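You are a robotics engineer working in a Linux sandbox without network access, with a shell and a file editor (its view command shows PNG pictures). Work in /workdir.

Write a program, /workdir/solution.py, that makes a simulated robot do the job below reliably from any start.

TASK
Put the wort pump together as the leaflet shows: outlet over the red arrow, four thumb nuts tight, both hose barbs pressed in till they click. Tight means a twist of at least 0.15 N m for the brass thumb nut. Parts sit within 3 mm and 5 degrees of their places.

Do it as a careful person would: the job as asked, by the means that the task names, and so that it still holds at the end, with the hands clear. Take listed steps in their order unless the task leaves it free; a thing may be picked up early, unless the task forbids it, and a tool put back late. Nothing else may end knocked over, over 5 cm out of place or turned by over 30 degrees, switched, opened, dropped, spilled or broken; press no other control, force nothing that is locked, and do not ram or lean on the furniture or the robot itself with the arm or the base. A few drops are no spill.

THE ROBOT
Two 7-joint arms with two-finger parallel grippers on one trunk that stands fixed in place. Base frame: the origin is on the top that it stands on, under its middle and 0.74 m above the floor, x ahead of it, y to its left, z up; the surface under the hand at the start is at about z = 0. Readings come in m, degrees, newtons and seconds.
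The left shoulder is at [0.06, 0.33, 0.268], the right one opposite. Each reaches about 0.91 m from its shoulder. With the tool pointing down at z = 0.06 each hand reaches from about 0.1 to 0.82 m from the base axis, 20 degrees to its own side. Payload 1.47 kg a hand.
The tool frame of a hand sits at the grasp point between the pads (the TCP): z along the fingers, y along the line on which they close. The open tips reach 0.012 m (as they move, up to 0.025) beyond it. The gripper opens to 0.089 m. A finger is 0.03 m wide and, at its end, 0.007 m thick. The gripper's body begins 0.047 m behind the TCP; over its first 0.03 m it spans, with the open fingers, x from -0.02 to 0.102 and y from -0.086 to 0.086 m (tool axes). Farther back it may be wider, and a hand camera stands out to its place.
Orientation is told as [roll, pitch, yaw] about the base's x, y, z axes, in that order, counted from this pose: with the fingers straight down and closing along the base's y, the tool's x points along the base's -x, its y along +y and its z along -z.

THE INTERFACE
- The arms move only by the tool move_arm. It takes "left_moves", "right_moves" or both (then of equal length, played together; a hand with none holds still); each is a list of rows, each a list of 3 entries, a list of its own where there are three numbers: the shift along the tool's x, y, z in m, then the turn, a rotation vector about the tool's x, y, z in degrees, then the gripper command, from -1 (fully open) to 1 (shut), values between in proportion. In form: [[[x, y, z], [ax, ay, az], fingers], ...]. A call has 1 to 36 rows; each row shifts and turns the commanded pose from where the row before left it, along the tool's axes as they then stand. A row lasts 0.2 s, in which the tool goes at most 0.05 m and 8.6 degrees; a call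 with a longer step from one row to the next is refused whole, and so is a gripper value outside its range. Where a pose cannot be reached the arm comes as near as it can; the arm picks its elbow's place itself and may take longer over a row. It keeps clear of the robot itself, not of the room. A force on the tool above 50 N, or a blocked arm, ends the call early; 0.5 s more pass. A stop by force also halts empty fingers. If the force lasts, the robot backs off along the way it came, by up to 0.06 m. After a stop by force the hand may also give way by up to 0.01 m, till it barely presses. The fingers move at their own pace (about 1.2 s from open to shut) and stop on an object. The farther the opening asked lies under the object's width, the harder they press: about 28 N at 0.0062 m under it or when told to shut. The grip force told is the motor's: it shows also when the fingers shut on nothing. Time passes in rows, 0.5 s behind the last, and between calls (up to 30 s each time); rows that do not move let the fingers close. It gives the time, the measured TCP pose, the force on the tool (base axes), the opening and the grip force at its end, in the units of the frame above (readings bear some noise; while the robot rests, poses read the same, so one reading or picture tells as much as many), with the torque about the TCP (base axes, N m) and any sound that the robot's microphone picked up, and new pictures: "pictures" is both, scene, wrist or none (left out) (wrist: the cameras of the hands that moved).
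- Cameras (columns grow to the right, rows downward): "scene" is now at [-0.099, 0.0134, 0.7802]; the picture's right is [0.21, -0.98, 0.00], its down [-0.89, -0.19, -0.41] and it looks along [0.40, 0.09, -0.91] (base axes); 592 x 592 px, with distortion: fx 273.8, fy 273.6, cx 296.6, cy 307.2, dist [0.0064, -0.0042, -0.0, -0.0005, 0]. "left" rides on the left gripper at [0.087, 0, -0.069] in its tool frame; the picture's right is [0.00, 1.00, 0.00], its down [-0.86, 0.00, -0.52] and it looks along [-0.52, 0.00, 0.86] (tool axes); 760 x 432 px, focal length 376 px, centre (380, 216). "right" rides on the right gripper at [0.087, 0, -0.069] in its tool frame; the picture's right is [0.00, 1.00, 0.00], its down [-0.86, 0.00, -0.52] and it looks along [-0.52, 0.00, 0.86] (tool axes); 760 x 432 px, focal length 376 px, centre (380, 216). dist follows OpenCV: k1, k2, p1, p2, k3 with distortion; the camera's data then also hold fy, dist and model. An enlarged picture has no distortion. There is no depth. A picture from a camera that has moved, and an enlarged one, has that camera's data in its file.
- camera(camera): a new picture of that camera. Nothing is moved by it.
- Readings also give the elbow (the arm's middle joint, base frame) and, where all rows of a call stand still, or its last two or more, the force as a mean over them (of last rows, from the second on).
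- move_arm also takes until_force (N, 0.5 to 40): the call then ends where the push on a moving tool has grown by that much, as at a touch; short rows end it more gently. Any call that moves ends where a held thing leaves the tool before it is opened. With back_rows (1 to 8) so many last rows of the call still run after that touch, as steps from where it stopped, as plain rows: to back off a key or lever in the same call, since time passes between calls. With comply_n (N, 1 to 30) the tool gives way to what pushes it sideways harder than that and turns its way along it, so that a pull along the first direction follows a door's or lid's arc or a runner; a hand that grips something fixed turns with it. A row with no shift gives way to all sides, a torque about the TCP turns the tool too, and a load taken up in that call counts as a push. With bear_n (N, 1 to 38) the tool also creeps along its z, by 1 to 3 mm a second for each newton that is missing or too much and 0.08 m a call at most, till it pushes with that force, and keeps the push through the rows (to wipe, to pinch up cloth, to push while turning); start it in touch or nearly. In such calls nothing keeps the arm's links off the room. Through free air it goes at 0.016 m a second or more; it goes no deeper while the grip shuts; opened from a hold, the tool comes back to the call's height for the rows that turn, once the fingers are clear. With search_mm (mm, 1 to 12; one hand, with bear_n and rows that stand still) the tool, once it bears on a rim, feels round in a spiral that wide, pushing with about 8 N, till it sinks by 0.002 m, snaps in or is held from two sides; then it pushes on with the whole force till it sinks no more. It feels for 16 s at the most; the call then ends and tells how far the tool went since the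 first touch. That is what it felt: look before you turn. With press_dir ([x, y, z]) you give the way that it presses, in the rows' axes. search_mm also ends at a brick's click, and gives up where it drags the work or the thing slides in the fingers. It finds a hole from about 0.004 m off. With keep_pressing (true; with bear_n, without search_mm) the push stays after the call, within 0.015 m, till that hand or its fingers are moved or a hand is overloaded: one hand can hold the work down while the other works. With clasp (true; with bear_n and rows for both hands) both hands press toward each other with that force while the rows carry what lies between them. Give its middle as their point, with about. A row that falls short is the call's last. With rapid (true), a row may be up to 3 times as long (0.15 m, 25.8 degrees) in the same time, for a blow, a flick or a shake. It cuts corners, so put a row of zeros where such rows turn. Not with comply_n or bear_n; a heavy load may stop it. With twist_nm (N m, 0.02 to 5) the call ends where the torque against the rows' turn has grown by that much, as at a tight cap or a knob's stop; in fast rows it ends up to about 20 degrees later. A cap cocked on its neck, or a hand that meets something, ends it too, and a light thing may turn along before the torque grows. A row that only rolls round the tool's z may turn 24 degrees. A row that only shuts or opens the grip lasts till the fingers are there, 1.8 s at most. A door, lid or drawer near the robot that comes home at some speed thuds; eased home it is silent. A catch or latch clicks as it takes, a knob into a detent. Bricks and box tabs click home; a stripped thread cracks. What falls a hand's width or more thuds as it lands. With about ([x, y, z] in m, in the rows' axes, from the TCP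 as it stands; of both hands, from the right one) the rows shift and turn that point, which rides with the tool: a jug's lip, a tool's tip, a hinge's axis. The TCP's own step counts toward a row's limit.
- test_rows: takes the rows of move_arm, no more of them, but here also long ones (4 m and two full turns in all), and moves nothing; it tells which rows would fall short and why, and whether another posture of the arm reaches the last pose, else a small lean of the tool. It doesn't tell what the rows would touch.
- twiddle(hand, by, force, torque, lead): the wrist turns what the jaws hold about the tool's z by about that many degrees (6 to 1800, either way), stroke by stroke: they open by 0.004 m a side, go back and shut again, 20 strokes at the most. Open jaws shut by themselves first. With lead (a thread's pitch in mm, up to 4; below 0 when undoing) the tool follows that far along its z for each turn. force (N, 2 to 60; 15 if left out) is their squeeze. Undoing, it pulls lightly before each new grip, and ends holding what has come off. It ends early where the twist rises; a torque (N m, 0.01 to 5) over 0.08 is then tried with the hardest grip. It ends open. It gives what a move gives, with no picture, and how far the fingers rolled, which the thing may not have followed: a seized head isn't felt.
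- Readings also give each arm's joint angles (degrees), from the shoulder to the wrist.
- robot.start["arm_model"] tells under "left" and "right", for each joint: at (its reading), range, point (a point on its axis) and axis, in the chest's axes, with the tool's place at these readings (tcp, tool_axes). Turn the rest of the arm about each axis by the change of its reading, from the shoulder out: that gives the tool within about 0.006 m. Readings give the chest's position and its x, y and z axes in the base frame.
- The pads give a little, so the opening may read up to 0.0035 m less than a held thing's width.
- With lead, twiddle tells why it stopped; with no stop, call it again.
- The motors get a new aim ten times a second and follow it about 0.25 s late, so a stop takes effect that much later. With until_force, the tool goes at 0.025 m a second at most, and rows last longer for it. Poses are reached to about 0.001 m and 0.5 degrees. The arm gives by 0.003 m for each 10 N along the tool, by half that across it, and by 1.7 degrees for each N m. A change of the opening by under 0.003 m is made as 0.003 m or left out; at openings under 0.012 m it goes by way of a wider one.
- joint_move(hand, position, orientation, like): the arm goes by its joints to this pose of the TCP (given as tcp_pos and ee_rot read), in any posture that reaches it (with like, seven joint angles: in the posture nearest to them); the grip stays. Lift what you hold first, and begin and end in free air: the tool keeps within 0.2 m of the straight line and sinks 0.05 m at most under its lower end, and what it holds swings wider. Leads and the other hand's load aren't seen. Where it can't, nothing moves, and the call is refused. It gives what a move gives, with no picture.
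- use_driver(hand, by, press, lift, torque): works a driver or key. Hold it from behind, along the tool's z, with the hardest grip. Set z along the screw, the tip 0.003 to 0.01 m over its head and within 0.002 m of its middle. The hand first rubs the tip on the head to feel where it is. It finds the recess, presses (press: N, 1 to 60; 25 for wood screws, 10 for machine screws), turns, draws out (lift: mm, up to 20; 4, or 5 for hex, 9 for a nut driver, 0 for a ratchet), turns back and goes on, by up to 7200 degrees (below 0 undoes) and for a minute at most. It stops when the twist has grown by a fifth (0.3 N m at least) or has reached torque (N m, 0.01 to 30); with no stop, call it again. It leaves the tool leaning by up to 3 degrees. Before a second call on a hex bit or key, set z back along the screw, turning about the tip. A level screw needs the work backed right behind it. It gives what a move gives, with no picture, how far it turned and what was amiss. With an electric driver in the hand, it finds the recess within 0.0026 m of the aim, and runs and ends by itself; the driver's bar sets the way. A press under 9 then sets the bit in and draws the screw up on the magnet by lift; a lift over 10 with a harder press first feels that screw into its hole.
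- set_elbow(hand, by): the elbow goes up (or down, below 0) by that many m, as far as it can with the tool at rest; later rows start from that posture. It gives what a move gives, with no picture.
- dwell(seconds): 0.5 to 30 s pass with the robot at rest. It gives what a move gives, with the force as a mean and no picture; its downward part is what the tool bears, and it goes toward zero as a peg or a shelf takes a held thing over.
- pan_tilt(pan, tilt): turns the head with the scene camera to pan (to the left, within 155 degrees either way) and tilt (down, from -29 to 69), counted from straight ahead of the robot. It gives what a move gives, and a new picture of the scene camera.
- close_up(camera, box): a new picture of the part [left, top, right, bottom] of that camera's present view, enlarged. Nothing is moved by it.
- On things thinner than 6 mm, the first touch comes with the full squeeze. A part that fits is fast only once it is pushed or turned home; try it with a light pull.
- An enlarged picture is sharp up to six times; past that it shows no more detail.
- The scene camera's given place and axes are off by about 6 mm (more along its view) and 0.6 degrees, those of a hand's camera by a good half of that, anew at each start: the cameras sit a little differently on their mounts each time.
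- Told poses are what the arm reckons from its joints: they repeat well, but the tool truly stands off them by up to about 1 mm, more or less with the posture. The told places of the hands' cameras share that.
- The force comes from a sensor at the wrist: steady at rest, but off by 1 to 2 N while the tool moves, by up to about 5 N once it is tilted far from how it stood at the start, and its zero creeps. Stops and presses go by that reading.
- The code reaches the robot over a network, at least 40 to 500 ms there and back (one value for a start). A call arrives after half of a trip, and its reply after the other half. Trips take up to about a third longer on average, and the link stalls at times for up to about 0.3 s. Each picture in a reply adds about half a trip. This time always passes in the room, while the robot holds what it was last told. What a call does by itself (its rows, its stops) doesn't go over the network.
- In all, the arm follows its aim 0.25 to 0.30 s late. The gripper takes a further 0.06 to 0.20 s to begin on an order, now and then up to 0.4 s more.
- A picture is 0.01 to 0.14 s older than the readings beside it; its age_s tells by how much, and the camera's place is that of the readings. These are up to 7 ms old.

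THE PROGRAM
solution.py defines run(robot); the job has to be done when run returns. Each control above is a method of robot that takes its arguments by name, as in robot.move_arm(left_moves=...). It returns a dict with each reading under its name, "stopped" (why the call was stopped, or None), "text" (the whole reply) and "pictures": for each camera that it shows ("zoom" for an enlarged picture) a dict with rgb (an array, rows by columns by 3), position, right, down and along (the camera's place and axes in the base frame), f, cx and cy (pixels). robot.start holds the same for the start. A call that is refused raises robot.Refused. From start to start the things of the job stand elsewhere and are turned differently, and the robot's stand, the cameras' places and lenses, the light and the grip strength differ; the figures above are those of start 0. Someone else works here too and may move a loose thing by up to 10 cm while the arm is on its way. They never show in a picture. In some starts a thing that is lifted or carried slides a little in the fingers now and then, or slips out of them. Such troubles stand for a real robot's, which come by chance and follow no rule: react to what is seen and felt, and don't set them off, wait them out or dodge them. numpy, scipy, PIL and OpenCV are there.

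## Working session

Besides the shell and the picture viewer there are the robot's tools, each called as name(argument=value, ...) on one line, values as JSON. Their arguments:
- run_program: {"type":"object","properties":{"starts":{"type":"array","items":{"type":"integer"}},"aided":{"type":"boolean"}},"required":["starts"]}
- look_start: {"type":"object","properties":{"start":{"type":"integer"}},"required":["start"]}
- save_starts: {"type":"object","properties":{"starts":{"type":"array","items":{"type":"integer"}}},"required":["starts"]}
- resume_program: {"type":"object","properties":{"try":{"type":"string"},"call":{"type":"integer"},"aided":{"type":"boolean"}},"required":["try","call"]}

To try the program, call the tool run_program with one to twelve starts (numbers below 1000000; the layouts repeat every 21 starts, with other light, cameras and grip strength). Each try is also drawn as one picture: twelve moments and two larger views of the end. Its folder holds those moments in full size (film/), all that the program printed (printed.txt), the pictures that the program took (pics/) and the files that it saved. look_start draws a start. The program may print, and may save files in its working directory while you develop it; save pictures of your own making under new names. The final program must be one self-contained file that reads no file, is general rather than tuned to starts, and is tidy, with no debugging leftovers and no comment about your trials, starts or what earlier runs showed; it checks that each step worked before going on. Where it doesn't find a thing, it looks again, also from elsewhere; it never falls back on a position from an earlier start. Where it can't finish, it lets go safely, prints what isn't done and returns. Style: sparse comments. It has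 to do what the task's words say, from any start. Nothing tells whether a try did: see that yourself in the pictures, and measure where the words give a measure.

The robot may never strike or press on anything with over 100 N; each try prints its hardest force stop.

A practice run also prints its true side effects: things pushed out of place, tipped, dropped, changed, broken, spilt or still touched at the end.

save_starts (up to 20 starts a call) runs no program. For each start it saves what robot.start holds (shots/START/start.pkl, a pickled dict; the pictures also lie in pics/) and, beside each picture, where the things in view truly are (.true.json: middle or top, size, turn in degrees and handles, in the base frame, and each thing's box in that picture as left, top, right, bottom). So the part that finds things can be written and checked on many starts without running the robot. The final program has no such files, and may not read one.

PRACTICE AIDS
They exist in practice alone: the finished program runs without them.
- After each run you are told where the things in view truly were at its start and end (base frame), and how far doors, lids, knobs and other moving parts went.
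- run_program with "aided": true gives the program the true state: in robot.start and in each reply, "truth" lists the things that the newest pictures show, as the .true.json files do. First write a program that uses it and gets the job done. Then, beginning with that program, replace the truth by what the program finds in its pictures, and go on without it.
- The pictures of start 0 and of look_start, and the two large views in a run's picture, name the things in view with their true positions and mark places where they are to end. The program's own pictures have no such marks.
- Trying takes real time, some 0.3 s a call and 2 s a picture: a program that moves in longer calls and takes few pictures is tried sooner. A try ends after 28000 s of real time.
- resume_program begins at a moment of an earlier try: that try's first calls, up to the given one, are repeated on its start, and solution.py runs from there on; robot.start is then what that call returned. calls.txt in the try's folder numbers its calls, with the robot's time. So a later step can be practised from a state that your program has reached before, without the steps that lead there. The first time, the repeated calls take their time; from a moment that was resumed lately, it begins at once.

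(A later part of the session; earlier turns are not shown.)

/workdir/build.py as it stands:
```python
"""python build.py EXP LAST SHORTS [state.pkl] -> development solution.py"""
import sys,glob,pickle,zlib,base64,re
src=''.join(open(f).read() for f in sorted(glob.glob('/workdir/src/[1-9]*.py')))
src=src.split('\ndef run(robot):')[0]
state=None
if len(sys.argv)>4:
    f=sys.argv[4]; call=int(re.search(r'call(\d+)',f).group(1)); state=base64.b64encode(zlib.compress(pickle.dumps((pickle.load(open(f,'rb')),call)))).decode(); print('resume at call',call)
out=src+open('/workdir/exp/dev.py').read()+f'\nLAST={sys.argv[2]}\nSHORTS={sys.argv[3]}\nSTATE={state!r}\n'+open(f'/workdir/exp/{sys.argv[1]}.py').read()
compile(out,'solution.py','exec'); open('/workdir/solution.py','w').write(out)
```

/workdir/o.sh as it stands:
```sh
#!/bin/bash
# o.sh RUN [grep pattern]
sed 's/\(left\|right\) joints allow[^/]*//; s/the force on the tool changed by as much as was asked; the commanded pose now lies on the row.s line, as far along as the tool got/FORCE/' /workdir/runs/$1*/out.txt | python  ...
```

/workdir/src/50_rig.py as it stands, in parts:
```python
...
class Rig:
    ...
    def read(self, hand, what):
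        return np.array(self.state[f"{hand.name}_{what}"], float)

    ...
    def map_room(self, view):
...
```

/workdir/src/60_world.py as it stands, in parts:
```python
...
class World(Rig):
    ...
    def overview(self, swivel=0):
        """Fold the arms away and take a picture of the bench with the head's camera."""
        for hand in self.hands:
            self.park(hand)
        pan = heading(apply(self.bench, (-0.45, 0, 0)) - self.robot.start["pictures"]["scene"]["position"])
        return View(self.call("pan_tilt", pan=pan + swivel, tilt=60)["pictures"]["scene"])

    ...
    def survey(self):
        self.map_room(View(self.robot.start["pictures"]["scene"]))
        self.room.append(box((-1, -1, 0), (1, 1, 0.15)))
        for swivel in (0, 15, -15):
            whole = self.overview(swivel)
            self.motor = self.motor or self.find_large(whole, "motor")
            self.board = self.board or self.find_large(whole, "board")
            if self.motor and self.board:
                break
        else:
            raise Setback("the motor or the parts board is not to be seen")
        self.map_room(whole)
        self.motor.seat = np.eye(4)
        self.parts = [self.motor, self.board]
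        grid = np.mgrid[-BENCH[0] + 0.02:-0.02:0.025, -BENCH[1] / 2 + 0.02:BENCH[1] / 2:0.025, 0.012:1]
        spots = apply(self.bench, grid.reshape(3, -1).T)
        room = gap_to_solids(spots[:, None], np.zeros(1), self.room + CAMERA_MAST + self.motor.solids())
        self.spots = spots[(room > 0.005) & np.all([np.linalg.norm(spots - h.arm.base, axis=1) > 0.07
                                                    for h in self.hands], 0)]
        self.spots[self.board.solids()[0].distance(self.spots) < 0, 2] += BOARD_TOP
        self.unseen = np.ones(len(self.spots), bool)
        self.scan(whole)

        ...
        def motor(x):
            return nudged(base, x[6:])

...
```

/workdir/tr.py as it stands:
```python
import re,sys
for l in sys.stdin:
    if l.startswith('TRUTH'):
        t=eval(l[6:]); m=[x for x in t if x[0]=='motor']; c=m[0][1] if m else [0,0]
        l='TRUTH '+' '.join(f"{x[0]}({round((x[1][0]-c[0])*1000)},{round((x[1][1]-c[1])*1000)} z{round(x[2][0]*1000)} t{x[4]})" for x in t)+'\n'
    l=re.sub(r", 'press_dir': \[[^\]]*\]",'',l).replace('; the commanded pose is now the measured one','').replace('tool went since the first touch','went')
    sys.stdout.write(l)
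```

run_program(starts=[105,106,108,109,110,111,112,113,114,115,116,117], aided=true)

```text
start 105: the program ran to its end; ended at 66 s after 92 calls; force stops 0; side effects: none; picture: runs/022_start105/film.png
truly, at the start (base frame, m): pump motor middle [0.255, 0.157, 0.065], turned 21.0 degrees; pump housing middle [0.437, 0.231, 0.025], turned 52.0 degrees; thrust washer middle [0.12, -0.106, 0.039], turned -135.0 degrees; impeller middle [0.332, 0.41, 0.012], turned -127.0 degrees; thrust washer middle [0.081, -0.067, 0.039], turned -135.0 degrees; housing seal middle [0.177, -0.007, 0.039], turned -135.0 degrees; pump cover middle [0.47, 0.421, 0.014], turned -136.0 degrees; stud sleeve middle [0.513, 0.133, 0.009], turned -30.0 degrees; stud sleeve middle [0.312, 0.335, 0.009], turned 160.0 degrees; stud sleeve middle [0.21, 0.283, 0.009], turned 180.0 degrees; stud sleeve middle [0.654, 0.263, 0.009], turned -67.0 degrees; brass thumb nut middle [0.044, -0.171, 0.008], turned 159.0 degrees; brass thumb nut middle [0.347, 0.034, 0.008], turned 60.0 degrees; brass thumb nut middle [0.157, -0.244, 0.008], turned -118.0 degrees; brass thumb nut middle [-0.061, 0.092, 0.008], turned -137.0 degrees; blue hose barb middle [0.237, -0.164, 0.011], turned -10.0 degrees
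truly, at the end (base frame, m): pump motor middle [0.255, 0.157, 0.065], turned 21.0 degrees; pump housing middle [0.437, 0.231, 0.025], turned 52.0 degrees; thrust washer middle [0.12, -0.106, 0.039], turned -135.0 degrees; impeller middle [0.332, 0.41, 0.012], turned -127.0 degrees; thrust washer middle [0.081, -0.067, 0.039], turned -135.0 degrees; housing seal middle [0.177, -0.007, 0.039], turned -135.0 degrees; pump cover middle [0.47, 0.421, 0.014], turned -136.0 degrees; stud sleeve middle [0.513, 0.133, 0.009], turned -30.0 degrees; stud sleeve middle [0.312, 0.335, 0.009], turned 160.0 degrees; stud sleeve middle [0.21, 0.283, 0.009], turned 180.0 degrees; stud sleeve middle [0.654, 0.263, 0.009], turned -67.0 degrees; brass thumb nut middle [0.044, -0.171, 0.008], turned 159.0 degrees; brass thumb nut middle [0.347, 0.034, 0.008], turned 60.0 degrees; brass thumb nut middle [0.157, -0.244, 0.008], turned -118.0 degrees; brass thumb nut middle [-0.061, 0.092, 0.008], turned -137.0 degrees; blue hose barb middle [0.237, -0.164, 0.011], turned -10.0 degrees
Trying again: the motor or the parts board is not to be seen.
Trying again: the motor or the parts board is not to be seen.
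Trying again: the motor or the parts board is not to be seen.
Trying again: the motor or the parts board is not to be seen.
ERR at -1

start 106: the program ran to its end; ended at 46 s after 107 calls; force stops 0; side effects: none; picture: runs/022_start106/film.png
truly, at the start (base frame, m): pump motor middle [0.264, 0.145, 0.065], turned -137.0 degrees; pump housing middle [0.49, 0.215, 0.025], turned -101.0 degrees; ceramic shaft middle [0.16, -0.139, 0.028], turned -134.0 degrees; thrust washer middle [0.12, -0.101, 0.039], turned -134.0 degrees; impeller middle [0.286, 0.365, 0.012], turned 160.0 degrees; thrust washer middle [0.08, -0.063, 0.039], turned -134.0 degrees; housing seal middle [0.175, -0.001, 0.039], turned -134.0 degrees; pump cover middle [0.516, 0.447, 0.014], turned -148.0 degrees; stud sleeve middle [0.152, 0.16, 0.009], turned 114.0 degrees; stud sleeve middle [0.413, 0.116, 0.009], turned -86.0 degrees; stud sleeve middle [0.357, 0.493, 0.009], turned -169.0 degrees; stud sleeve middle [0.656, 0.388, 0.009], turned -171.0 degrees; brass thumb nut middle [0.113, 0.129, 0.008], turned 6.0 degrees; brass thumb nut middle [0.274, -0.201, 0.008], turned 145.0 degrees; brass thumb nut middle [0.001, -0.157, 0.008], turned -6.0 degrees; brass thumb nut middle [0.026, 0.109, 0.008], turned -31.0 degrees
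truly, at the end (base frame, m): pump motor middle [0.264, 0.145, 0.065], turned -137.0 degrees; pump housing middle [0.49, 0.215, 0.025], turned -101.0 degrees; ceramic shaft middle [0.16, -0.139, 0.028], turned -134.0 degrees; thrust washer middle [0.12, -0.101, 0.039], turned -134.0 degrees; impeller middle [0.286, 0.365, 0.012], turned 160.0 degrees; thrust washer middle [0.08, -0.063, 0.039], turned -134.0 degrees; housing seal middle [0.175, -0.001, 0.039], turned -134.0 degrees; pump cover middle [0.516, 0.447, 0.014], turned -148.0 degrees; stud sleeve middle [0.152, 0.16, 0.009], turned 114.0 degrees; stud sleeve middle [0.413, 0.116, 0.009], turned -86.0 degrees; stud sleeve middle [0.357, 0.493, 0.009], turned -169.0 degrees; stud sleeve middle [0.656, 0.388, 0.009], turned -171.0 degrees; brass thumb nut middle [0.113, 0.129, 0.008], turned 6.0 degrees; brass thumb nut middle [0.274, -0.201, 0.008], turned 145.0 degrees; brass thumb nut middle [0.001, -0.157, 0.008], turned -6.0 degrees; brass thumb nut middle [0.026, 0.109, 0.008], turned -31.0 degrees
Trying again: the motor or the parts board is not to be seen.
Trying again: the motor or the parts board is not to be seen.
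Trying again: the motor or the parts board is not to be seen.
Trying again: the motor or the parts board is not to be seen.
ERR at -1

start 108: the program ran to its end; ended at 99 s after 92 calls; force stops 0; side effects: none; picture: runs/022_start108/film.png
truly, at the start (base frame, m): pump motor middle [0.341, -0.031, 0.065], turned 164.0 degrees; pump housing middle [0.231, 0.249, 0.025], turned 128.0 degrees; ceramic shaft middle [0.492, -0.444, 0.028], turned -91.0 degrees; thrust washer middle [0.437, -0.443, 0.039], turned -91.0 degrees; impeller middle [0.112, 0.094, 0.012], turned 27.0 degrees; thrust washer middle [0.382, -0.443, 0.039], turned -91.0 degrees; housing seal middle [0.408, -0.333, 0.039], turned -91.0 degrees; pump cover middle [0.463, 0.247, 0.014], turned 93.0 degrees; stud sleeve middle [0.343, -0.186, 0.009], turned -168.0 degrees; stud sleeve middle [0.164, -0.002, 0.009], turned 90.0 degrees; stud sleeve middle [0.225, -0.167, 0.009], turned 90.0 degrees; stud sleeve middle [0.462, -0.153, 0.009], turned -95.0 degrees; brass thumb nut middle [0.486, -0.542, 0.008], turned -83.0 degrees; brass thumb nut middle [0.622, -0.31, 0.008], turned 39.0 degrees; brass thumb nut middle [0.382, -0.165, 0.008], turned -94.0 degrees; blue hose barb middle [0.288, -0.355, 0.011], turned -52.0 degrees
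truly, at the end (base frame, m): pump motor middle [0.341, -0.031, 0.065], turned 164.0 degrees; pump housing middle [0.231, 0.249, 0.025], turned 128.0 degrees; ceramic shaft middle [0.492, -0.444, 0.028], turned -91.0 degrees; thrust washer middle [0.437, -0.443, 0.039], turned -91.0 degrees; impeller middle [0.112, 0.094, 0.012], turned 27.0 degrees; thrust washer middle [0.382, -0.443, 0.039], turned -91.0 degrees; housing seal middle [0.408, -0.333, 0.039], turned -91.0 degrees; pump cover middle [0.463, 0.247, 0.014], turned 93.0 degrees; stud sleeve middle [0.343, -0.186, 0.009], turned -168.0 degrees; stud sleeve middle [0.164, -0.002, 0.009], turned 90.0 degrees; stud sleeve middle [0.225, -0.167, 0.009], turned 90.0 degrees; stud sleeve middle [0.462, -0.153, 0.009], turned -95.0 degrees; brass thumb nut middle [0.486, -0.542, 0.008], turned -83.0 degrees; brass thumb nut middle [0.622, -0.31, 0.008], turned 39.0 degrees; brass thumb nut middle [0.382, -0.165, 0.008], turned -94.0 degrees; blue hose barb middle [0.288, -0.355, 0.011], turned -52.0 degrees
Trying again: the motor or the parts board is not to be seen.
Trying again: the motor or the parts board is not to be seen.
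Trying again: the motor or the parts board is not to be seen.
Trying again: the motor or the parts board is not to be seen.
ERR at -1

start 109: the program ran to its end; ended at 79 s after 107 calls; force stops 0; side effects: none; picture: runs/022_start109/film.png
truly, at the start (base frame, m): pump motor middle [0.206, 0.21, 0.065], turned 136.0 degrees; pump housing middle [0.461, 0.087, 0.025], turned -138.0 degrees; ceramic shaft middle [0.156, -0.22, 0.028], turned -137.0 degrees; thrust washer middle [0.119, -0.18, 0.039], turned -137.0 degrees; impeller middle [0.325, 0.124, 0.012], turned -163.0 degrees; thrust washer middle [0.081, -0.14, 0.039], turned -137.0 degrees; housing seal middle [0.179, -0.083, 0.039], turned -137.0 degrees; pump cover middle [0.69, 0.196, 0.014], turned -156.0 degrees; stud sleeve middle [0.438, 0.276, 0.009], turned 121.0 degrees; stud sleeve middle [0.337, 0.447, 0.009], turned 144.0 degrees; stud sleeve middle [0.54, 0.178, 0.009], turned 20.0 degrees; stud sleeve middle [0.39, 0.321, 0.009], turned -126.0 degrees; brass thumb nut middle [0.235, 0.032, 0.008], turned -110.0 degrees; brass thumb nut middle [0.147, 0.08, 0.008], turned 69.0 degrees; brass thumb nut middle [0.282, -0.017, 0.008], turned 5.0 degrees; brass thumb nut middle [0.076, 0.207, 0.008], turned -109.0 degrees
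truly, at the end (base frame, m): pump motor middle [0.206, 0.21, 0.065], turned 136.0 degrees; pump housing middle [0.461, 0.087, 0.025], turned -138.0 degrees; thrust washer middle [0.119, -0.18, 0.039], turned -137.0 degrees; impeller middle [0.325, 0.124, 0.012], turned -163.0 degrees; thrust washer middle [0.081, -0.14, 0.039], turned -137.0 degrees; housing seal middle [0.179, -0.083, 0.039], turned -137.0 degrees; pump cover middle [0.69, 0.196, 0.014], turned -156.0 degrees; stud sleeve middle [0.438, 0.276, 0.009], turned 121.0 degrees; stud sleeve middle [0.337, 0.447, 0.009], turned 144.0 degrees; stud sleeve middle [0.54, 0.178, 0.009], turned 20.0 degrees; stud sleeve middle [0.39, 0.321, 0.009], turned -126.0 degrees; brass thumb nut middle [0.235, 0.032, 0.008], turned -110.0 degrees; brass thumb nut middle [0.147, 0.08, 0.008], turned 69.0 degrees; brass thumb nut middle [0.282, -0.017, 0.008], turned 5.0 degrees; brass thumb nut middle [0.076, 0.207, 0.008], turned -109.0 degrees; blue hose barb middle [0.114, 0.003, 0.011], turned -63.0 degrees
Trying again: the motor or the parts board is not to be seen.
Trying again: the motor or the parts board is not to be seen.
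Trying again: the motor or the parts board is not to be seen.
Trying again: the motor or the parts board is not to be seen.
ERR at -1

start 110: the program ran to its end; ended at 42 s after 93 calls; force stops 0; side effects: none; picture: runs/022_start110/film.png
truly, at the start (base frame, m): pump motor middle [0.186, -0.087, 0.065], turned 51.0 degrees; pump housing middle [0.4, -0.013, 0.025], turned -19.0 degrees; ceramic shaft middle [0.465, -0.44, 0.028], turned -90.0 degrees; thrust washer middle [0.41, -0.44, 0.039], turned -90.0 degrees; impeller middle [0.275, 0.235, 0.012], turned 146.0 degrees; thrust washer middle [0.355, -0.44, 0.039], turned -90.0 degrees; housing seal middle [0.38, -0.33, 0.039], turned -90.0 degrees; pump cover middle [0.459, 0.323, 0.014], turned 98.0 degrees; stud sleeve middle [0.436, 0.163, 0.009], turned -47.0 degrees; stud sleeve middle [0.448, 0.245, 0.009], turned -57.0 degrees; stud sleeve middle [0.343, 0.156, 0.009], turned -178.0 degrees; stud sleeve middle [0.509, 0.045, 0.009], turned -136.0 degrees; brass thumb nut middle [0.285, 0.126, 0.008], turned -67.0 degrees; brass thumb nut middle [0.414, -0.221, 0.008], turned 141.0 degrees; brass thumb nut middle [0.382, -0.134, 0.008], turned 54.0 degrees; brass thumb nut middle [0.577, -0.442, 0.008], turned -77.0 degrees
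truly, at the end (base frame, m): pump motor middle [0.186, -0.087, 0.065], turned 51.0 degrees; pump housing middle [0.4, -0.013, 0.025], turned -19.0 degrees; ceramic shaft middle [0.465, -0.44, 0.028], turned -90.0 degrees; thrust washer middle [0.41, -0.44, 0.039], turned -90.0 degrees; impeller middle [0.275, 0.235, 0.012], turned 146.0 degrees; thrust washer middle [0.355, -0.44, 0.039], turned -90.0 degrees; housing seal middle [0.38, -0.33, 0.039], turned -90.0 degrees; pump cover middle [0.459, 0.323, 0.014], turned 98.0 degrees; stud sleeve middle [0.436, 0.163, 0.009], turned -47.0 degrees; stud sleeve middle [0.448, 0.245, 0.009], turned -57.0 degrees; stud sleeve middle [0.343, 0.156, 0.009], turned -178.0 degrees; stud sleeve middle [0.509, 0.045, 0.009], turned -136.0 degrees; brass thumb nut middle [0.285, 0.126, 0.008], turned -67.0 degrees; brass thumb nut middle [0.414, -0.221, 0.008], turned 141.0 degrees; brass thumb nut middle [0.382, -0.134, 0.008], turned 54.0 degrees; brass thumb nut middle [0.577, -0.442, 0.008], turned -77.0 degrees
Trying again: the motor or the parts board is not to be seen.
Trying again: the motor or the parts board is not to be seen.
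Trying again: the motor or the parts board is not to be seen.
Trying again: the motor or the parts board is not to be seen.
ERR at -1

start 111: the program ran to its end; ended at 57 s after 92 calls; force stops 0; side effects: none; picture: runs/022_start111/film.png
truly, at the start (base frame, m): pump motor middle [0.21, 0.164, 0.065], turned -132.0 degrees; pump housing middle [0.32, 0.437, 0.025], turned -130.0 degrees; thrust washer middle [0.103, -0.136, 0.039], turned -130.0 degrees; impeller middle [0.27, 0.042, 0.012], turned 139.0 degrees; thrust washer middle [0.061, -0.1, 0.039], turned -130.0 degrees; housing seal middle [0.151, -0.033, 0.039], turned -130.0 degrees; pump cover middle [0.502, 0.34, 0.014], turned 75.0 degrees; stud sleeve middle [0.044, 0.135, 0.009], turned 87.0 degrees; stud sleeve middle [0.466, 0.236, 0.009], turned -18.0 degrees; stud sleeve middle [0.351, 0.204, 0.009], turned -60.0 degrees; stud sleeve middle [0.39, 0.194, 0.009], turned 145.0 degrees; brass thumb nut middle [0.026, 0.228, 0.008], turned 41.0 degrees; brass thumb nut middle [-0.028, -0.184, 0.008], turned 42.0 degrees; brass thumb nut middle [0.173, -0.291, 0.008], turned -103.0 degrees; blue hose barb middle [0.088, 0.116, 0.011], turned 28.0 degrees; red hose barb middle [0.316, -0.018, 0.011], turned -148.0 degrees
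truly, at the end (base frame, m): pump motor middle [0.21, 0.164, 0.065], turned -132.0 degrees; pump housing middle [0.32, 0.437, 0.025], turned -130.0 degrees; thrust washer middle [0.103, -0.136, 0.039], turned -130.0 degrees; impeller middle [0.27, 0.042, 0.012], turned 139.0 degrees; thrust washer middle [0.061, -0.1, 0.039], turned -130.0 degrees; housing seal middle [0.151, -0.033, 0.039], turned -130.0 degrees; pump cover middle [0.502, 0.34, 0.014], turned 75.0 degrees; stud sleeve middle [0.044, 0.135, 0.009], turned 87.0 degrees; stud sleeve middle [0.466, 0.236, 0.009], turned -18.0 degrees; stud sleeve middle [0.351, 0.204, 0.009], turned -60.0 degrees; stud sleeve middle [0.39, 0.194, 0.009], turned 145.0 degrees; brass thumb nut middle [0.026, 0.228, 0.008], turned 41.0 degrees; brass thumb nut middle [-0.028, -0.184, 0.008], turned 42.0 degrees; brass thumb nut middle [0.173, -0.291, 0.008], turned -103.0 degrees; blue hose barb middle [0.088, 0.116, 0.011], turned 28.0 degrees; red hose barb middle [0.316, -0.018, 0.011], turned -148.0 degrees
Trying again: the motor or the parts board is not to be seen.
Trying again: the motor or the parts board is not to be seen.
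Trying again: the motor or the parts board is not to be seen.
Trying again: the motor or the parts board is not to be seen.
ERR at -1

start 112: the program ran to its end; ended at 73 s after 107 calls; force stops 0; side effects: none; picture: runs/022_start112/film.png
truly, at the start (base frame, m): pump motor middle [0.297, 0.105, 0.065], turned -142.0 degrees; pump housing middle [0.441, 0.212, 0.025], turned 169.0 degrees; thrust washer middle [0.085, -0.141, 0.039], turned -135.0 degrees; impeller middle [0.561, 0.252, 0.012], turned -148.0 degrees; thrust washer middle [0.046, -0.103, 0.039], turned -135.0 degrees; housing seal middle [0.141, -0.042, 0.039], turned -135.0 degrees; pump cover middle [0.51, 0.367, 0.014], turned -73.0 degrees; stud sleeve middle [0.203, 0.196, 0.009], turned 145.0 degrees; stud sleeve middle [0.331, 0.343, 0.009], turned 89.0 degrees; brass thumb nut middle [0.413, 0.076, 0.008], turned 127.0 degrees; brass thumb nut middle [0.26, -0.132, 0.008], turned -52.0 degrees; brass thumb nut middle [0.103, 0.241, 0.008], turned 114.0 degrees; brass thumb nut middle [-0.036, -0.115, 0.008], turned 88.0 degrees; blue hose barb middle [0.103, -0.246, 0.011], turned -30.0 degrees; red hose barb middle [0.213, 0.049, 0.011], turned -149.0 degrees; leaflet middle [0.54, -0.018, 0.133], turned -135.0 degrees
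truly, at the end (base frame, m): pump motor middle [0.297, 0.105, 0.065], turned -142.0 degrees; pump housing middle [0.441, 0.212, 0.025], turned 169.0 degrees; thrust washer middle [0.085, -0.141, 0.039], turned -135.0 degrees; impeller middle [0.561, 0.252, 0.012], turned -148.0 degrees; thrust washer middle [0.046, -0.103, 0.039], turned -135.0 degrees; housing seal middle [0.141, -0.042, 0.039], turned -135.0 degrees; pump cover middle [0.51, 0.367, 0.014], turned -73.0 degrees; stud sleeve middle [0.203, 0.196, 0.009], turned 145.0 degrees; stud sleeve middle [0.309, 0.472, 0.009], turned 35.0 degrees; stud sleeve middle [0.233, 0.347, 0.009], turned 8.0 degrees; stud sleeve middle [0.331, 0.343, 0.009], turned 89.0 degrees; brass thumb nut middle [0.413, 0.076, 0.008], turned 127.0 degrees; brass thumb nut middle [0.26, -0.132, 0.008], turned -52.0 degrees; brass thumb nut middle [0.103, 0.241, 0.008], turned 114.0 degrees; brass thumb nut middle [-0.036, -0.115, 0.008], turned 88.0 degrees; blue hose barb middle [0.103, -0.246, 0.011], turned -30.0 degrees
Trying again: the motor or the parts board is not to be seen.
Trying again: the motor or the parts board is not to be seen.
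Trying again: the motor or the parts board is not to be seen.
Trying again: the motor or the parts board is not to be seen.
ERR at -1

start 113: the program ran to its end; ended at 81 s after 93 calls; force stops 0; side effects: none; picture: runs/022_start113/film.png
truly, at the start (base frame, m): pump motor middle [0.353, 0.082, 0.065], turned -33.0 degrees; pump housing middle [0.494, 0.203, 0.025], turned -136.0 degrees; thrust washer middle [0.126, -0.154, 0.039], turned -135.0 degrees; impeller middle [0.239, 0.169, 0.012], turned -37.0 degrees; thrust washer middle [0.087, -0.115, 0.039], turned -135.0 degrees; housing seal middle [0.183, -0.055, 0.039], turned -135.0 degrees; pump cover middle [0.66, 0.269, 0.014], turned 8.0 degrees; stud sleeve middle [0.637, 0.392, 0.009], turned 42.0 degrees; stud sleeve middle [0.377, 0.315, 0.009], turned 98.0 degrees; stud sleeve middle [0.471, 0.428, 0.009], turned 101.0 degrees; stud sleeve middle [0.429, 0.276, 0.009], turned -32.0 degrees; brass thumb nut middle [0.176, 0.14, 0.008], turned 35.0 degrees; brass thumb nut middle [0.125, 0.254, 0.008], turned -146.0 degrees; brass thumb nut middle [0.333, -0.058, 0.008], turned -73.0 degrees; brass thumb nut middle [0.13, 0.071, 0.008], turned -60.0 degrees; blue hose barb middle [0.24, -0.244, 0.011], turned -38.0 degrees
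truly, at the end (base frame, m): pump motor middle [0.353, 0.082, 0.065], turned -33.0 degrees; pump housing middle [0.494, 0.203, 0.025], turned -136.0 degrees; thrust washer middle [0.126, -0.154, 0.039], turned -135.0 degrees; impeller middle [0.239, 0.169, 0.012], turned -37.0 degrees; thrust washer middle [0.087, -0.115, 0.039], turned -135.0 degrees; housing seal middle [0.183, -0.055, 0.039], turned -135.0 degrees; pump cover middle [0.66, 0.269, 0.014], turned 8.0 degrees; stud sleeve middle [0.637, 0.392, 0.009], turned 42.0 degrees; stud sleeve middle [0.377, 0.315, 0.009], turned 98.0 degrees; stud sleeve middle [0.471, 0.428, 0.009], turned 101.0 degrees; stud sleeve middle [0.429, 0.276, 0.009], turned -32.0 degrees; brass thumb nut middle [0.176, 0.14, 0.008], turned 35.0 degrees; brass thumb nut middle [0.125, 0.254, 0.008], turned -146.0 degrees; brass thumb nut middle [0.333, -0.058, 0.008], turned -73.0 degrees; brass thumb nut middle [0.13, 0.071, 0.008], turned -60.0 degrees; blue hose barb middle [0.24, -0.244, 0.011], turned -38.0 degrees
Trying again: the motor or the parts board is not to be seen.
Trying again: the motor or the parts board is not to be seen.
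Trying again: the motor or the parts board is not to be seen.
Trying again: the motor or the parts board is not to be seen.
ERR at -1

start 114: the program ran to its end; ended at 39 s after 77 calls; force stops 0; side effects: none; picture: runs/022_start114/film.png
truly, at the start (base frame, m): pump motor middle [0.281, -0.061, 0.065], turned -27.0 degrees; pump housing middle [0.463, -0.133, 0.025], turned -106.0 degrees; ceramic shaft middle [0.454, -0.462, 0.028], turned -92.0 degrees; thrust washer middle [0.399, -0.459, 0.039], turned -92.0 degrees; impeller middle [0.327, 0.081, 0.012], turned -124.0 degrees; thrust washer middle [0.344, -0.457, 0.039], turned -92.0 degrees; housing seal middle [0.374, -0.348, 0.039], turned -92.0 degrees; pump cover middle [0.364, 0.321, 0.014], turned 14.0 degrees; stud sleeve middle [0.27, -0.257, 0.009], turned -114.0 degrees; stud sleeve middle [0.399, 0.227, 0.009], turned 135.0 degrees; stud sleeve middle [0.544, 0.157, 0.009], turned -71.0 degrees; stud sleeve middle [0.141, 0.127, 0.009], turned 109.0 degrees; brass thumb nut middle [0.134, -0.16, 0.008], turned -179.0 degrees; brass thumb nut middle [0.207, -0.233, 0.008], turned 42.0 degrees; brass thumb nut middle [0.414, -0.233, 0.008], turned -52.0 degrees; brass thumb nut middle [0.275, -0.514, 0.008], turned 167.0 degrees
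truly, at the end (base frame, m): pump motor middle [0.281, -0.061, 0.065], turned -27.0 degrees; pump housing middle [0.463, -0.133, 0.025], turned -106.0 degrees; ceramic shaft middle [0.454, -0.462, 0.028], turned -92.0 degrees; thrust washer middle [0.399, -0.459, 0.039], turned -92.0 degrees; impeller middle [0.327, 0.081, 0.012], turned -124.0 degrees; thrust washer middle [0.344, -0.457, 0.039], turned -92.0 degrees; housing seal middle [0.374, -0.348, 0.039], turned -92.0 degrees; pump cover middle [0.364, 0.321, 0.014], turned 14.0 degrees; stud sleeve middle [0.27, -0.257, 0.009], turned -114.0 degrees; stud sleeve middle [0.399, 0.227, 0.009], turned 135.0 degrees; stud sleeve middle [0.544, 0.157, 0.009], turned -71.0 degrees; stud sleeve middle [0.141, 0.127, 0.009], turned 109.0 degrees; brass thumb nut middle [0.134, -0.16, 0.008], turned -179.0 degrees; brass thumb nut middle [0.207, -0.233, 0.008], turned 42.0 degrees; brass thumb nut middle [0.414, -0.233, 0.008], turned -52.0 degrees; brass thumb nut middle [0.275, -0.514, 0.008], turned 167.0 degrees
Trying again: the motor or the parts board is not to be seen.
Trying again: the motor or the parts board is not to be seen.
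Trying again: the motor or the parts board is not to be seen.
Trying again: the motor or the parts board is not to be seen.
ERR at -1

start 115: the program ran to its end; ended at 79 s after 104 calls; force stops 0; side effects: none; picture: runs/022_start115/film.png
truly, at the start (base frame, m): pump motor middle [0.256, 0.083, 0.065], turned -112.0 degrees; pump housing middle [0.626, 0.206, 0.025], turned -149.0 degrees; thrust washer middle [0.12, -0.177, 0.039], turned -135.0 degrees; impeller middle [0.064, 0.101, 0.012], turned -78.0 degrees; thrust washer middle [0.081, -0.138, 0.039], turned -135.0 degrees; housing seal middle [0.177, -0.078, 0.039], turned -135.0 degrees; pump cover middle [0.42, 0.296, 0.014], turned -175.0 degrees; stud sleeve middle [0.545, 0.346, 0.009], turned -48.0 degrees; stud sleeve middle [0.386, -0.018, 0.009], turned 46.0 degrees; stud sleeve middle [0.116, 0.024, 0.009], turned 50.0 degrees; stud sleeve middle [0.344, 0.242, 0.009], turned -42.0 degrees; brass thumb nut middle [0.415, 0.025, 0.008], turned 129.0 degrees; brass thumb nut middle [0.164, 0.17, 0.008], turned 129.0 degrees; brass thumb nut middle [-0.032, -0.14, 0.008], turned 111.0 degrees; brass thumb nut middle [0.082, -0.24, 0.008], turned -92.0 degrees; blue hose barb middle [0.298, -0.094, 0.011], turned -46.0 degrees
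truly, at the end (base frame, m): pump motor middle [0.256, 0.083, 0.065], turned -112.0 degrees; pump housing middle [0.626, 0.206, 0.025], turned -149.0 degrees; thrust washer middle [0.12, -0.177, 0.039], turned -135.0 degrees; impeller middle [0.064, 0.101, 0.012], turned -78.0 degrees; thrust washer middle [0.081, -0.138, 0.039], turned -135.0 degrees; housing seal middle [0.177, -0.078, 0.039], turned -135.0 degrees; pump cover middle [0.42, 0.296, 0.014], turned -175.0 degrees; stud sleeve middle [0.545, 0.346, 0.009], turned -48.0 degrees; stud sleeve middle [0.386, -0.018, 0.009], turned 46.0 degrees; stud sleeve middle [0.116, 0.024, 0.009], turned 50.0 degrees; stud sleeve middle [0.344, 0.242, 0.009], turned -42.0 degrees; brass thumb nut middle [0.415, 0.025, 0.008], turned 129.0 degrees; brass thumb nut middle [0.164, 0.17, 0.008], turned 129.0 degrees; brass thumb nut middle [-0.032, -0.14, 0.008], turned 111.0 degrees; brass thumb nut middle [0.082, -0.24, 0.008], turned -92.0 degrees; blue hose barb middle [0.298, -0.094, 0.011], turned -46.0 degrees
Trying again: the motor or the parts board is not to be seen.
Trying again: the motor or the parts board is not to be seen.
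Trying again: the motor or the parts board is not to be seen.
Trying again: the motor or the parts board is not to be seen.
ERR at -1

start 116: the program ran to its end; ended at 42 s after 93 calls; force stops 0; side effects: none; picture: runs/022_start116/film.png
truly, at the start (base frame, m): pump motor middle [0.282, 0.092, 0.065], turned -144.0 degrees; pump housing middle [0.421, 0.439, 0.025], turned 118.0 degrees; thrust washer middle [0.093, -0.176, 0.039], turned -136.0 degrees; impeller middle [0.313, 0.231, 0.012], turned 134.0 degrees; thrust washer middle [0.055, -0.136, 0.039], turned -136.0 degrees; housing seal middle [0.152, -0.078, 0.039], turned -136.0 degrees; pump cover middle [0.691, 0.287, 0.014], turned -69.0 degrees; stud sleeve middle [0.485, 0.222, 0.009], turned -87.0 degrees; stud sleeve middle [0.483, 0.286, 0.009], turned 0.0 degrees; stud sleeve middle [0.272, 0.265, 0.009], turned -170.0 degrees; stud sleeve middle [0.436, 0.144, 0.009], turned 141.0 degrees; brass thumb nut middle [0.233, 0.242, 0.008], turned 68.0 degrees; brass thumb nut middle [0.105, 0.062, 0.008], turned -98.0 degrees; brass thumb nut middle [0.182, 0.286, 0.008], turned 88.0 degrees; brass thumb nut middle [0.176, -0.311, 0.008], turned 109.0 degrees; blue hose barb middle [0.206, -0.222, 0.011], turned -124.0 degrees
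truly, at the end (base frame, m): pump motor middle [0.282, 0.092, 0.065], turned -144.0 degrees; pump housing middle [0.421, 0.439, 0.025], turned 118.0 degrees; thrust washer middle [0.093, -0.176, 0.039], turned -136.0 degrees; impeller middle [0.313, 0.231, 0.012], turned 134.0 degrees; thrust washer middle [0.055, -0.136, 0.039], turned -136.0 degrees; housing seal middle [0.152, -0.078, 0.039], turned -136.0 degrees; pump cover middle [0.691, 0.287, 0.014], turned -69.0 degrees; stud sleeve middle [0.485, 0.222, 0.009], turned -87.0 degrees; stud sleeve middle [0.483, 0.286, 0.009], turned 0.0 degrees; stud sleeve middle [0.272, 0.265, 0.009], turned -170.0 degrees; stud sleeve middle [0.436, 0.144, 0.009], turned 141.0 degrees; brass thumb nut middle [0.233, 0.242, 0.008], turned 68.0 degrees; brass thumb nut middle [0.105, 0.062, 0.008], turned -98.0 degrees; brass thumb nut middle [0.182, 0.286, 0.008], turned 88.0 degrees; brass thumb nut middle [0.176, -0.311, 0.008], turned 109.0 degrees; blue hose barb middle [0.206, -0.222, 0.011], turned -124.0 degrees
Trying again: the motor or the parts board is not to be seen.
Trying again: the motor or the parts board is not to be seen.
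Trying again: the motor or the parts board is not to be seen.
Trying again: the motor or the parts board is not to be seen.
ERR at -1

start 117: the program ran to its end; ended at 76 s after 107 calls; force stops 0; side effects: none; picture: runs/022_start117/film.png
truly, at the start (base frame, m): pump motor middle [0.266, 0.118, 0.065], turned 143.0 degrees; pump housing middle [0.471, 0.167, 0.025], turned -165.0 degrees; thrust washer middle [0.086, -0.179, 0.039], turned -133.0 degrees; impeller middle [0.712, 0.076, 0.012], turned -173.0 degrees; thrust washer middle [0.046, -0.142, 0.039], turned -133.0 degrees; housing seal middle [0.139, -0.078, 0.039], turned -133.0 degrees; pump cover middle [0.516, 0.345, 0.014], turned -118.0 degrees; stud sleeve middle [0.287, 0.24, 0.009], turned 75.0 degrees; stud sleeve middle [0.413, 0.049, 0.009], turned 145.0 degrees; stud sleeve middle [0.373, 0.377, 0.009], turned -154.0 degrees; stud sleeve middle [0.32, 0.282, 0.009], turned -31.0 degrees; brass thumb nut middle [0.226, 0.011, 0.008], turned -125.0 degrees; brass thumb nut middle [-0.088, -0.046, 0.008], turned 58.0 degrees; brass thumb nut middle [0.198, -0.242, 0.008], turned 39.0 degrees; brass thumb nut middle [0.097, 0.088, 0.008], turned -145.0 degrees; blue hose barb middle [0.178, 0.206, 0.011], turned 96.0 degrees
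truly, at the end (base frame, m): pump motor middle [0.266, 0.118, 0.065], turned 143.0 degrees; pump housing middle [0.471, 0.167, 0.025], turned -165.0 degrees; thrust washer middle [0.086, -0.179, 0.039], turned -133.0 degrees; impeller middle [0.712, 0.076, 0.012], turned -173.0 degrees; thrust washer middle [0.046, -0.142, 0.039], turned -133.0 degrees; housing seal middle [0.139, -0.078, 0.039], turned -133.0 degrees; pump cover middle [0.516, 0.345, 0.014], turned -118.0 degrees; stud sleeve middle [0.287, 0.24, 0.009], turned 75.0 degrees; stud sleeve middle [0.413, 0.049, 0.009], turned 145.0 degrees; stud sleeve middle [0.373, 0.377, 0.009], turned -154.0 degrees; stud sleeve middle [0.32, 0.282, 0.009], turned -31.0 degrees; brass thumb nut middle [0.226, 0.011, 0.008], turned -125.0 degrees; brass thumb nut middle [-0.088, -0.046, 0.008], turned 58.0 degrees; brass thumb nut middle [0.198, -0.242, 0.008], turned 39.0 degrees; brass thumb nut middle [0.097, 0.088, 0.008], turned -145.0 degrees; blue hose barb middle [0.178, 0.206, 0.011], turned 96.0 degrees
Trying again: the motor or the parts board is not to be seen.
Trying again: the motor or the parts board is not to be seen.
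Trying again: the motor or the parts board is not to be seen.
Trying again: the motor or the parts board is not to be seen.
ERR at -1
```

```bash
cd /workdir && python - <<'E'
def sub(f,a,b,n=1):
    s=open(f).read(); assert s.count(a)>=1,(f,a); open(f,'w').write(s.replace(a,b,n))
sub('src/60_world.py','''            whole = self.overview(swivel)
            self.motor''','''            whole = self.overview(swivel)
            self.map_room(whole)
            self.motor''')
sub('src/60_world.py','''        self.map_room(whole)
        self.motor.seat = np.eye(4)''','''        self.motor.seat = np.eye(4)''')
E
python build.py e7 2 '[11,12,13]'
```

```text
(no output)
```

run_program(starts=[112], aided=true)

```text
start 112: the program ran to its end; ended at 118 s after 71 calls; force stops 0; side effects: none; picture: runs/023_start112/film.png
truly, at the start (base frame, m): pump motor middle [0.297, 0.105, 0.065], turned -142.0 degrees; pump housing middle [0.441, 0.212, 0.025], turned 169.0 degrees; thrust washer middle [0.085, -0.141, 0.039], turned -135.0 degrees; impeller middle [0.561, 0.252, 0.012], turned -148.0 degrees; thrust washer middle [0.046, -0.103, 0.039], turned -135.0 degrees; housing seal middle [0.141, -0.042, 0.039], turned -135.0 degrees; pump cover middle [0.51, 0.367, 0.014], turned -73.0 degrees; stud sleeve middle [0.203, 0.196, 0.009], turned 145.0 degrees; stud sleeve middle [0.331, 0.343, 0.009], turned 89.0 degrees; brass thumb nut middle [0.413, 0.076, 0.008], turned 127.0 degrees; brass thumb nut middle [0.26, -0.132, 0.008], turned -52.0 degrees; brass thumb nut middle [0.103, 0.241, 0.008], turned 114.0 degrees; brass thumb nut middle [-0.036, -0.115, 0.008], turned 88.0 degrees; blue hose barb middle [0.103, -0.246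, 0.011], turned -30.0 degrees; red hose barb middle [0.213, 0.049, 0.011], turned -149.0 degrees; leaflet middle [0.54, -0.018, 0.133], turned -135.0 degrees
truly, at the end (base frame, m): pump motor middle [0.297, 0.105, 0.065], turned -142.0 degrees; pump housing middle [0.286, 0.097, 0.091], turned -142.0 degrees; ceramic shaft middle [0.297, 0.106, 0.093], turned -68.0 degrees; thrust washer middle [0.085, -0.141, 0.039], turned -135.0 degrees; impeller middle [0.561, 0.252, 0.012], turned -148.0 degrees; thrust washer middle [0.046, -0.103, 0.039], turned -135.0 degrees; housing seal middle [0.141, -0.042, 0.039], turned -135.0 degrees; pump cover middle [0.51, 0.367, 0.014], turned -73.0 degrees; stud sleeve middle [0.203, 0.196, 0.009], turned 145.0 degrees; stud sleeve middle [0.309, 0.472, 0.009], turned 35.0 degrees; stud sleeve middle [0.233, 0.347, 0.009], turned 8.0 degrees; stud sleeve middle [0.331, 0.343, 0.009], turned 89.0 degrees; brass thumb nut middle [0.413, 0.076, 0.008], turned 127.0 degrees; brass thumb nut middle [0.26, -0.132, 0.008], turned -52.0 degrees; brass thumb nut middle [0.103, 0.241, 0.008], turned 114.0 degrees; brass thumb nut middle [-0.036, -0.115, 0.008], turned 88.0 degrees
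```

```bash
cd /workdir; ./o.sh 023 '^[^ ]|  File' 250 | head -50
```

```text
pump 0.46 0.87 [10.3 -2.5 -2.9] 0.43
pump 0.52 0.89 [12.1 -0.4 -1.3] 0.06
pump 0.46 0.36 [18.9 -3.7  1.5] 0.26
pump 0.48 0.9 [11.3 -5.7 -2.9] 0.52
[('motor', [0.297, 0.105, 0.065], 0.61), ('board', [0.122, -0.087, 0.014], 0.72), ('housing', [0.442, 0.212, 0.025], 0.75), ('cover', [0.497, 0.37, 0.014], 0.76), ('impeller', [0.547, 0.254, 0.011], 0.69), ('nut', [0.247, -0.127, 0.008], 0.92), ('nut
=== step 0 housing real 58
plan housing [0.442 0.212 0.025] right lean 0 merit 1.51 False
measure housing 0.71 0.85 [ 0.4555  0.2085 -0.    ] 168.9
in hand housing 0.82 0.8 shift [-1.3  0.1 -0.1] [-0.7  0.  -0.2] turn [-0.   0.   0.1] [0.  0.4 0.1]
pump 0.32 0.53 [-1.3 -1.5  0.2] 0.37
lowered housing [ 0.3  0.9 32.7] drop 0.0 True
lowered housing [1.3 1.6 0. ] drop 0.0 True
pump 0.54 0.67 [1.9 2.1 0.2] 0.32
confirm housing [0.65, 0.66, 0.5, 0.38, 0.29, 0.2, 0.19, 0.16, 0.15, 0.14, 0.11, 0.1, 0.06, 0.07, 0.09, 0.09, 0.11, 0.08, 0.09, 0.08, 0.04, 0.04, 0.03, 0.05]
TRUTH motor(0,0 z0 t0) housing(-12,-8 z66 t0)
=== step 1 shaft real 118
plan shaft [ 0.111 -0.175  0.028] left lean 0 merit 1.11 False
pump 0.56 0.74 [-0.2 -0.8  3.4] 0.22
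pump 0.62 0.72 [ 2.5 -1.7  2.6] 0.12
pump 0.61 0.74 [0.3 2.6 3.8] 0.36
pump 0.71 0.71 [-1.6  2.6  2.5] 0.13
plan shaft [ 0.111 -0.175  0.028] left lean 0 merit 1.31 False
measure shaft 0.61 0.69 [ 0.1244 -0.1803  0.004 ] 0.0
in hand shaft 0.58 0.83 shift [ 0.4 -0.6 -1.6] [-0.3 -0.4 -0.3] turn [-0.7 -0.1  0. ] [-0.7 -0.1  0. ]
pump 0.63 0.71 [ 0.1 -0.3 -0.1] 0.21
lowered shaft [ 0.2 -0.2  0.1] drop 0.0 True
pump 0.7 0.69 [0.6 0.1 0.5] 0.11
confirm shaft [0.77, 0.7, 0.53, 0.49, 0.44, 0.47, 0.45, 0.44]
TRUTH motor(0,0 z0 t0) housing(-11,-8 z66 t0) shaft(0,1 z69 t0)
mounts [array([0.4 , 0.17, 4.36]), array([-2.38,  4.23, -1.74])]
real 194 cpu 16
```

```bash
cd /workdir && python build.py e7 17 '[11,12,13]'
```

```text
(no output)
```

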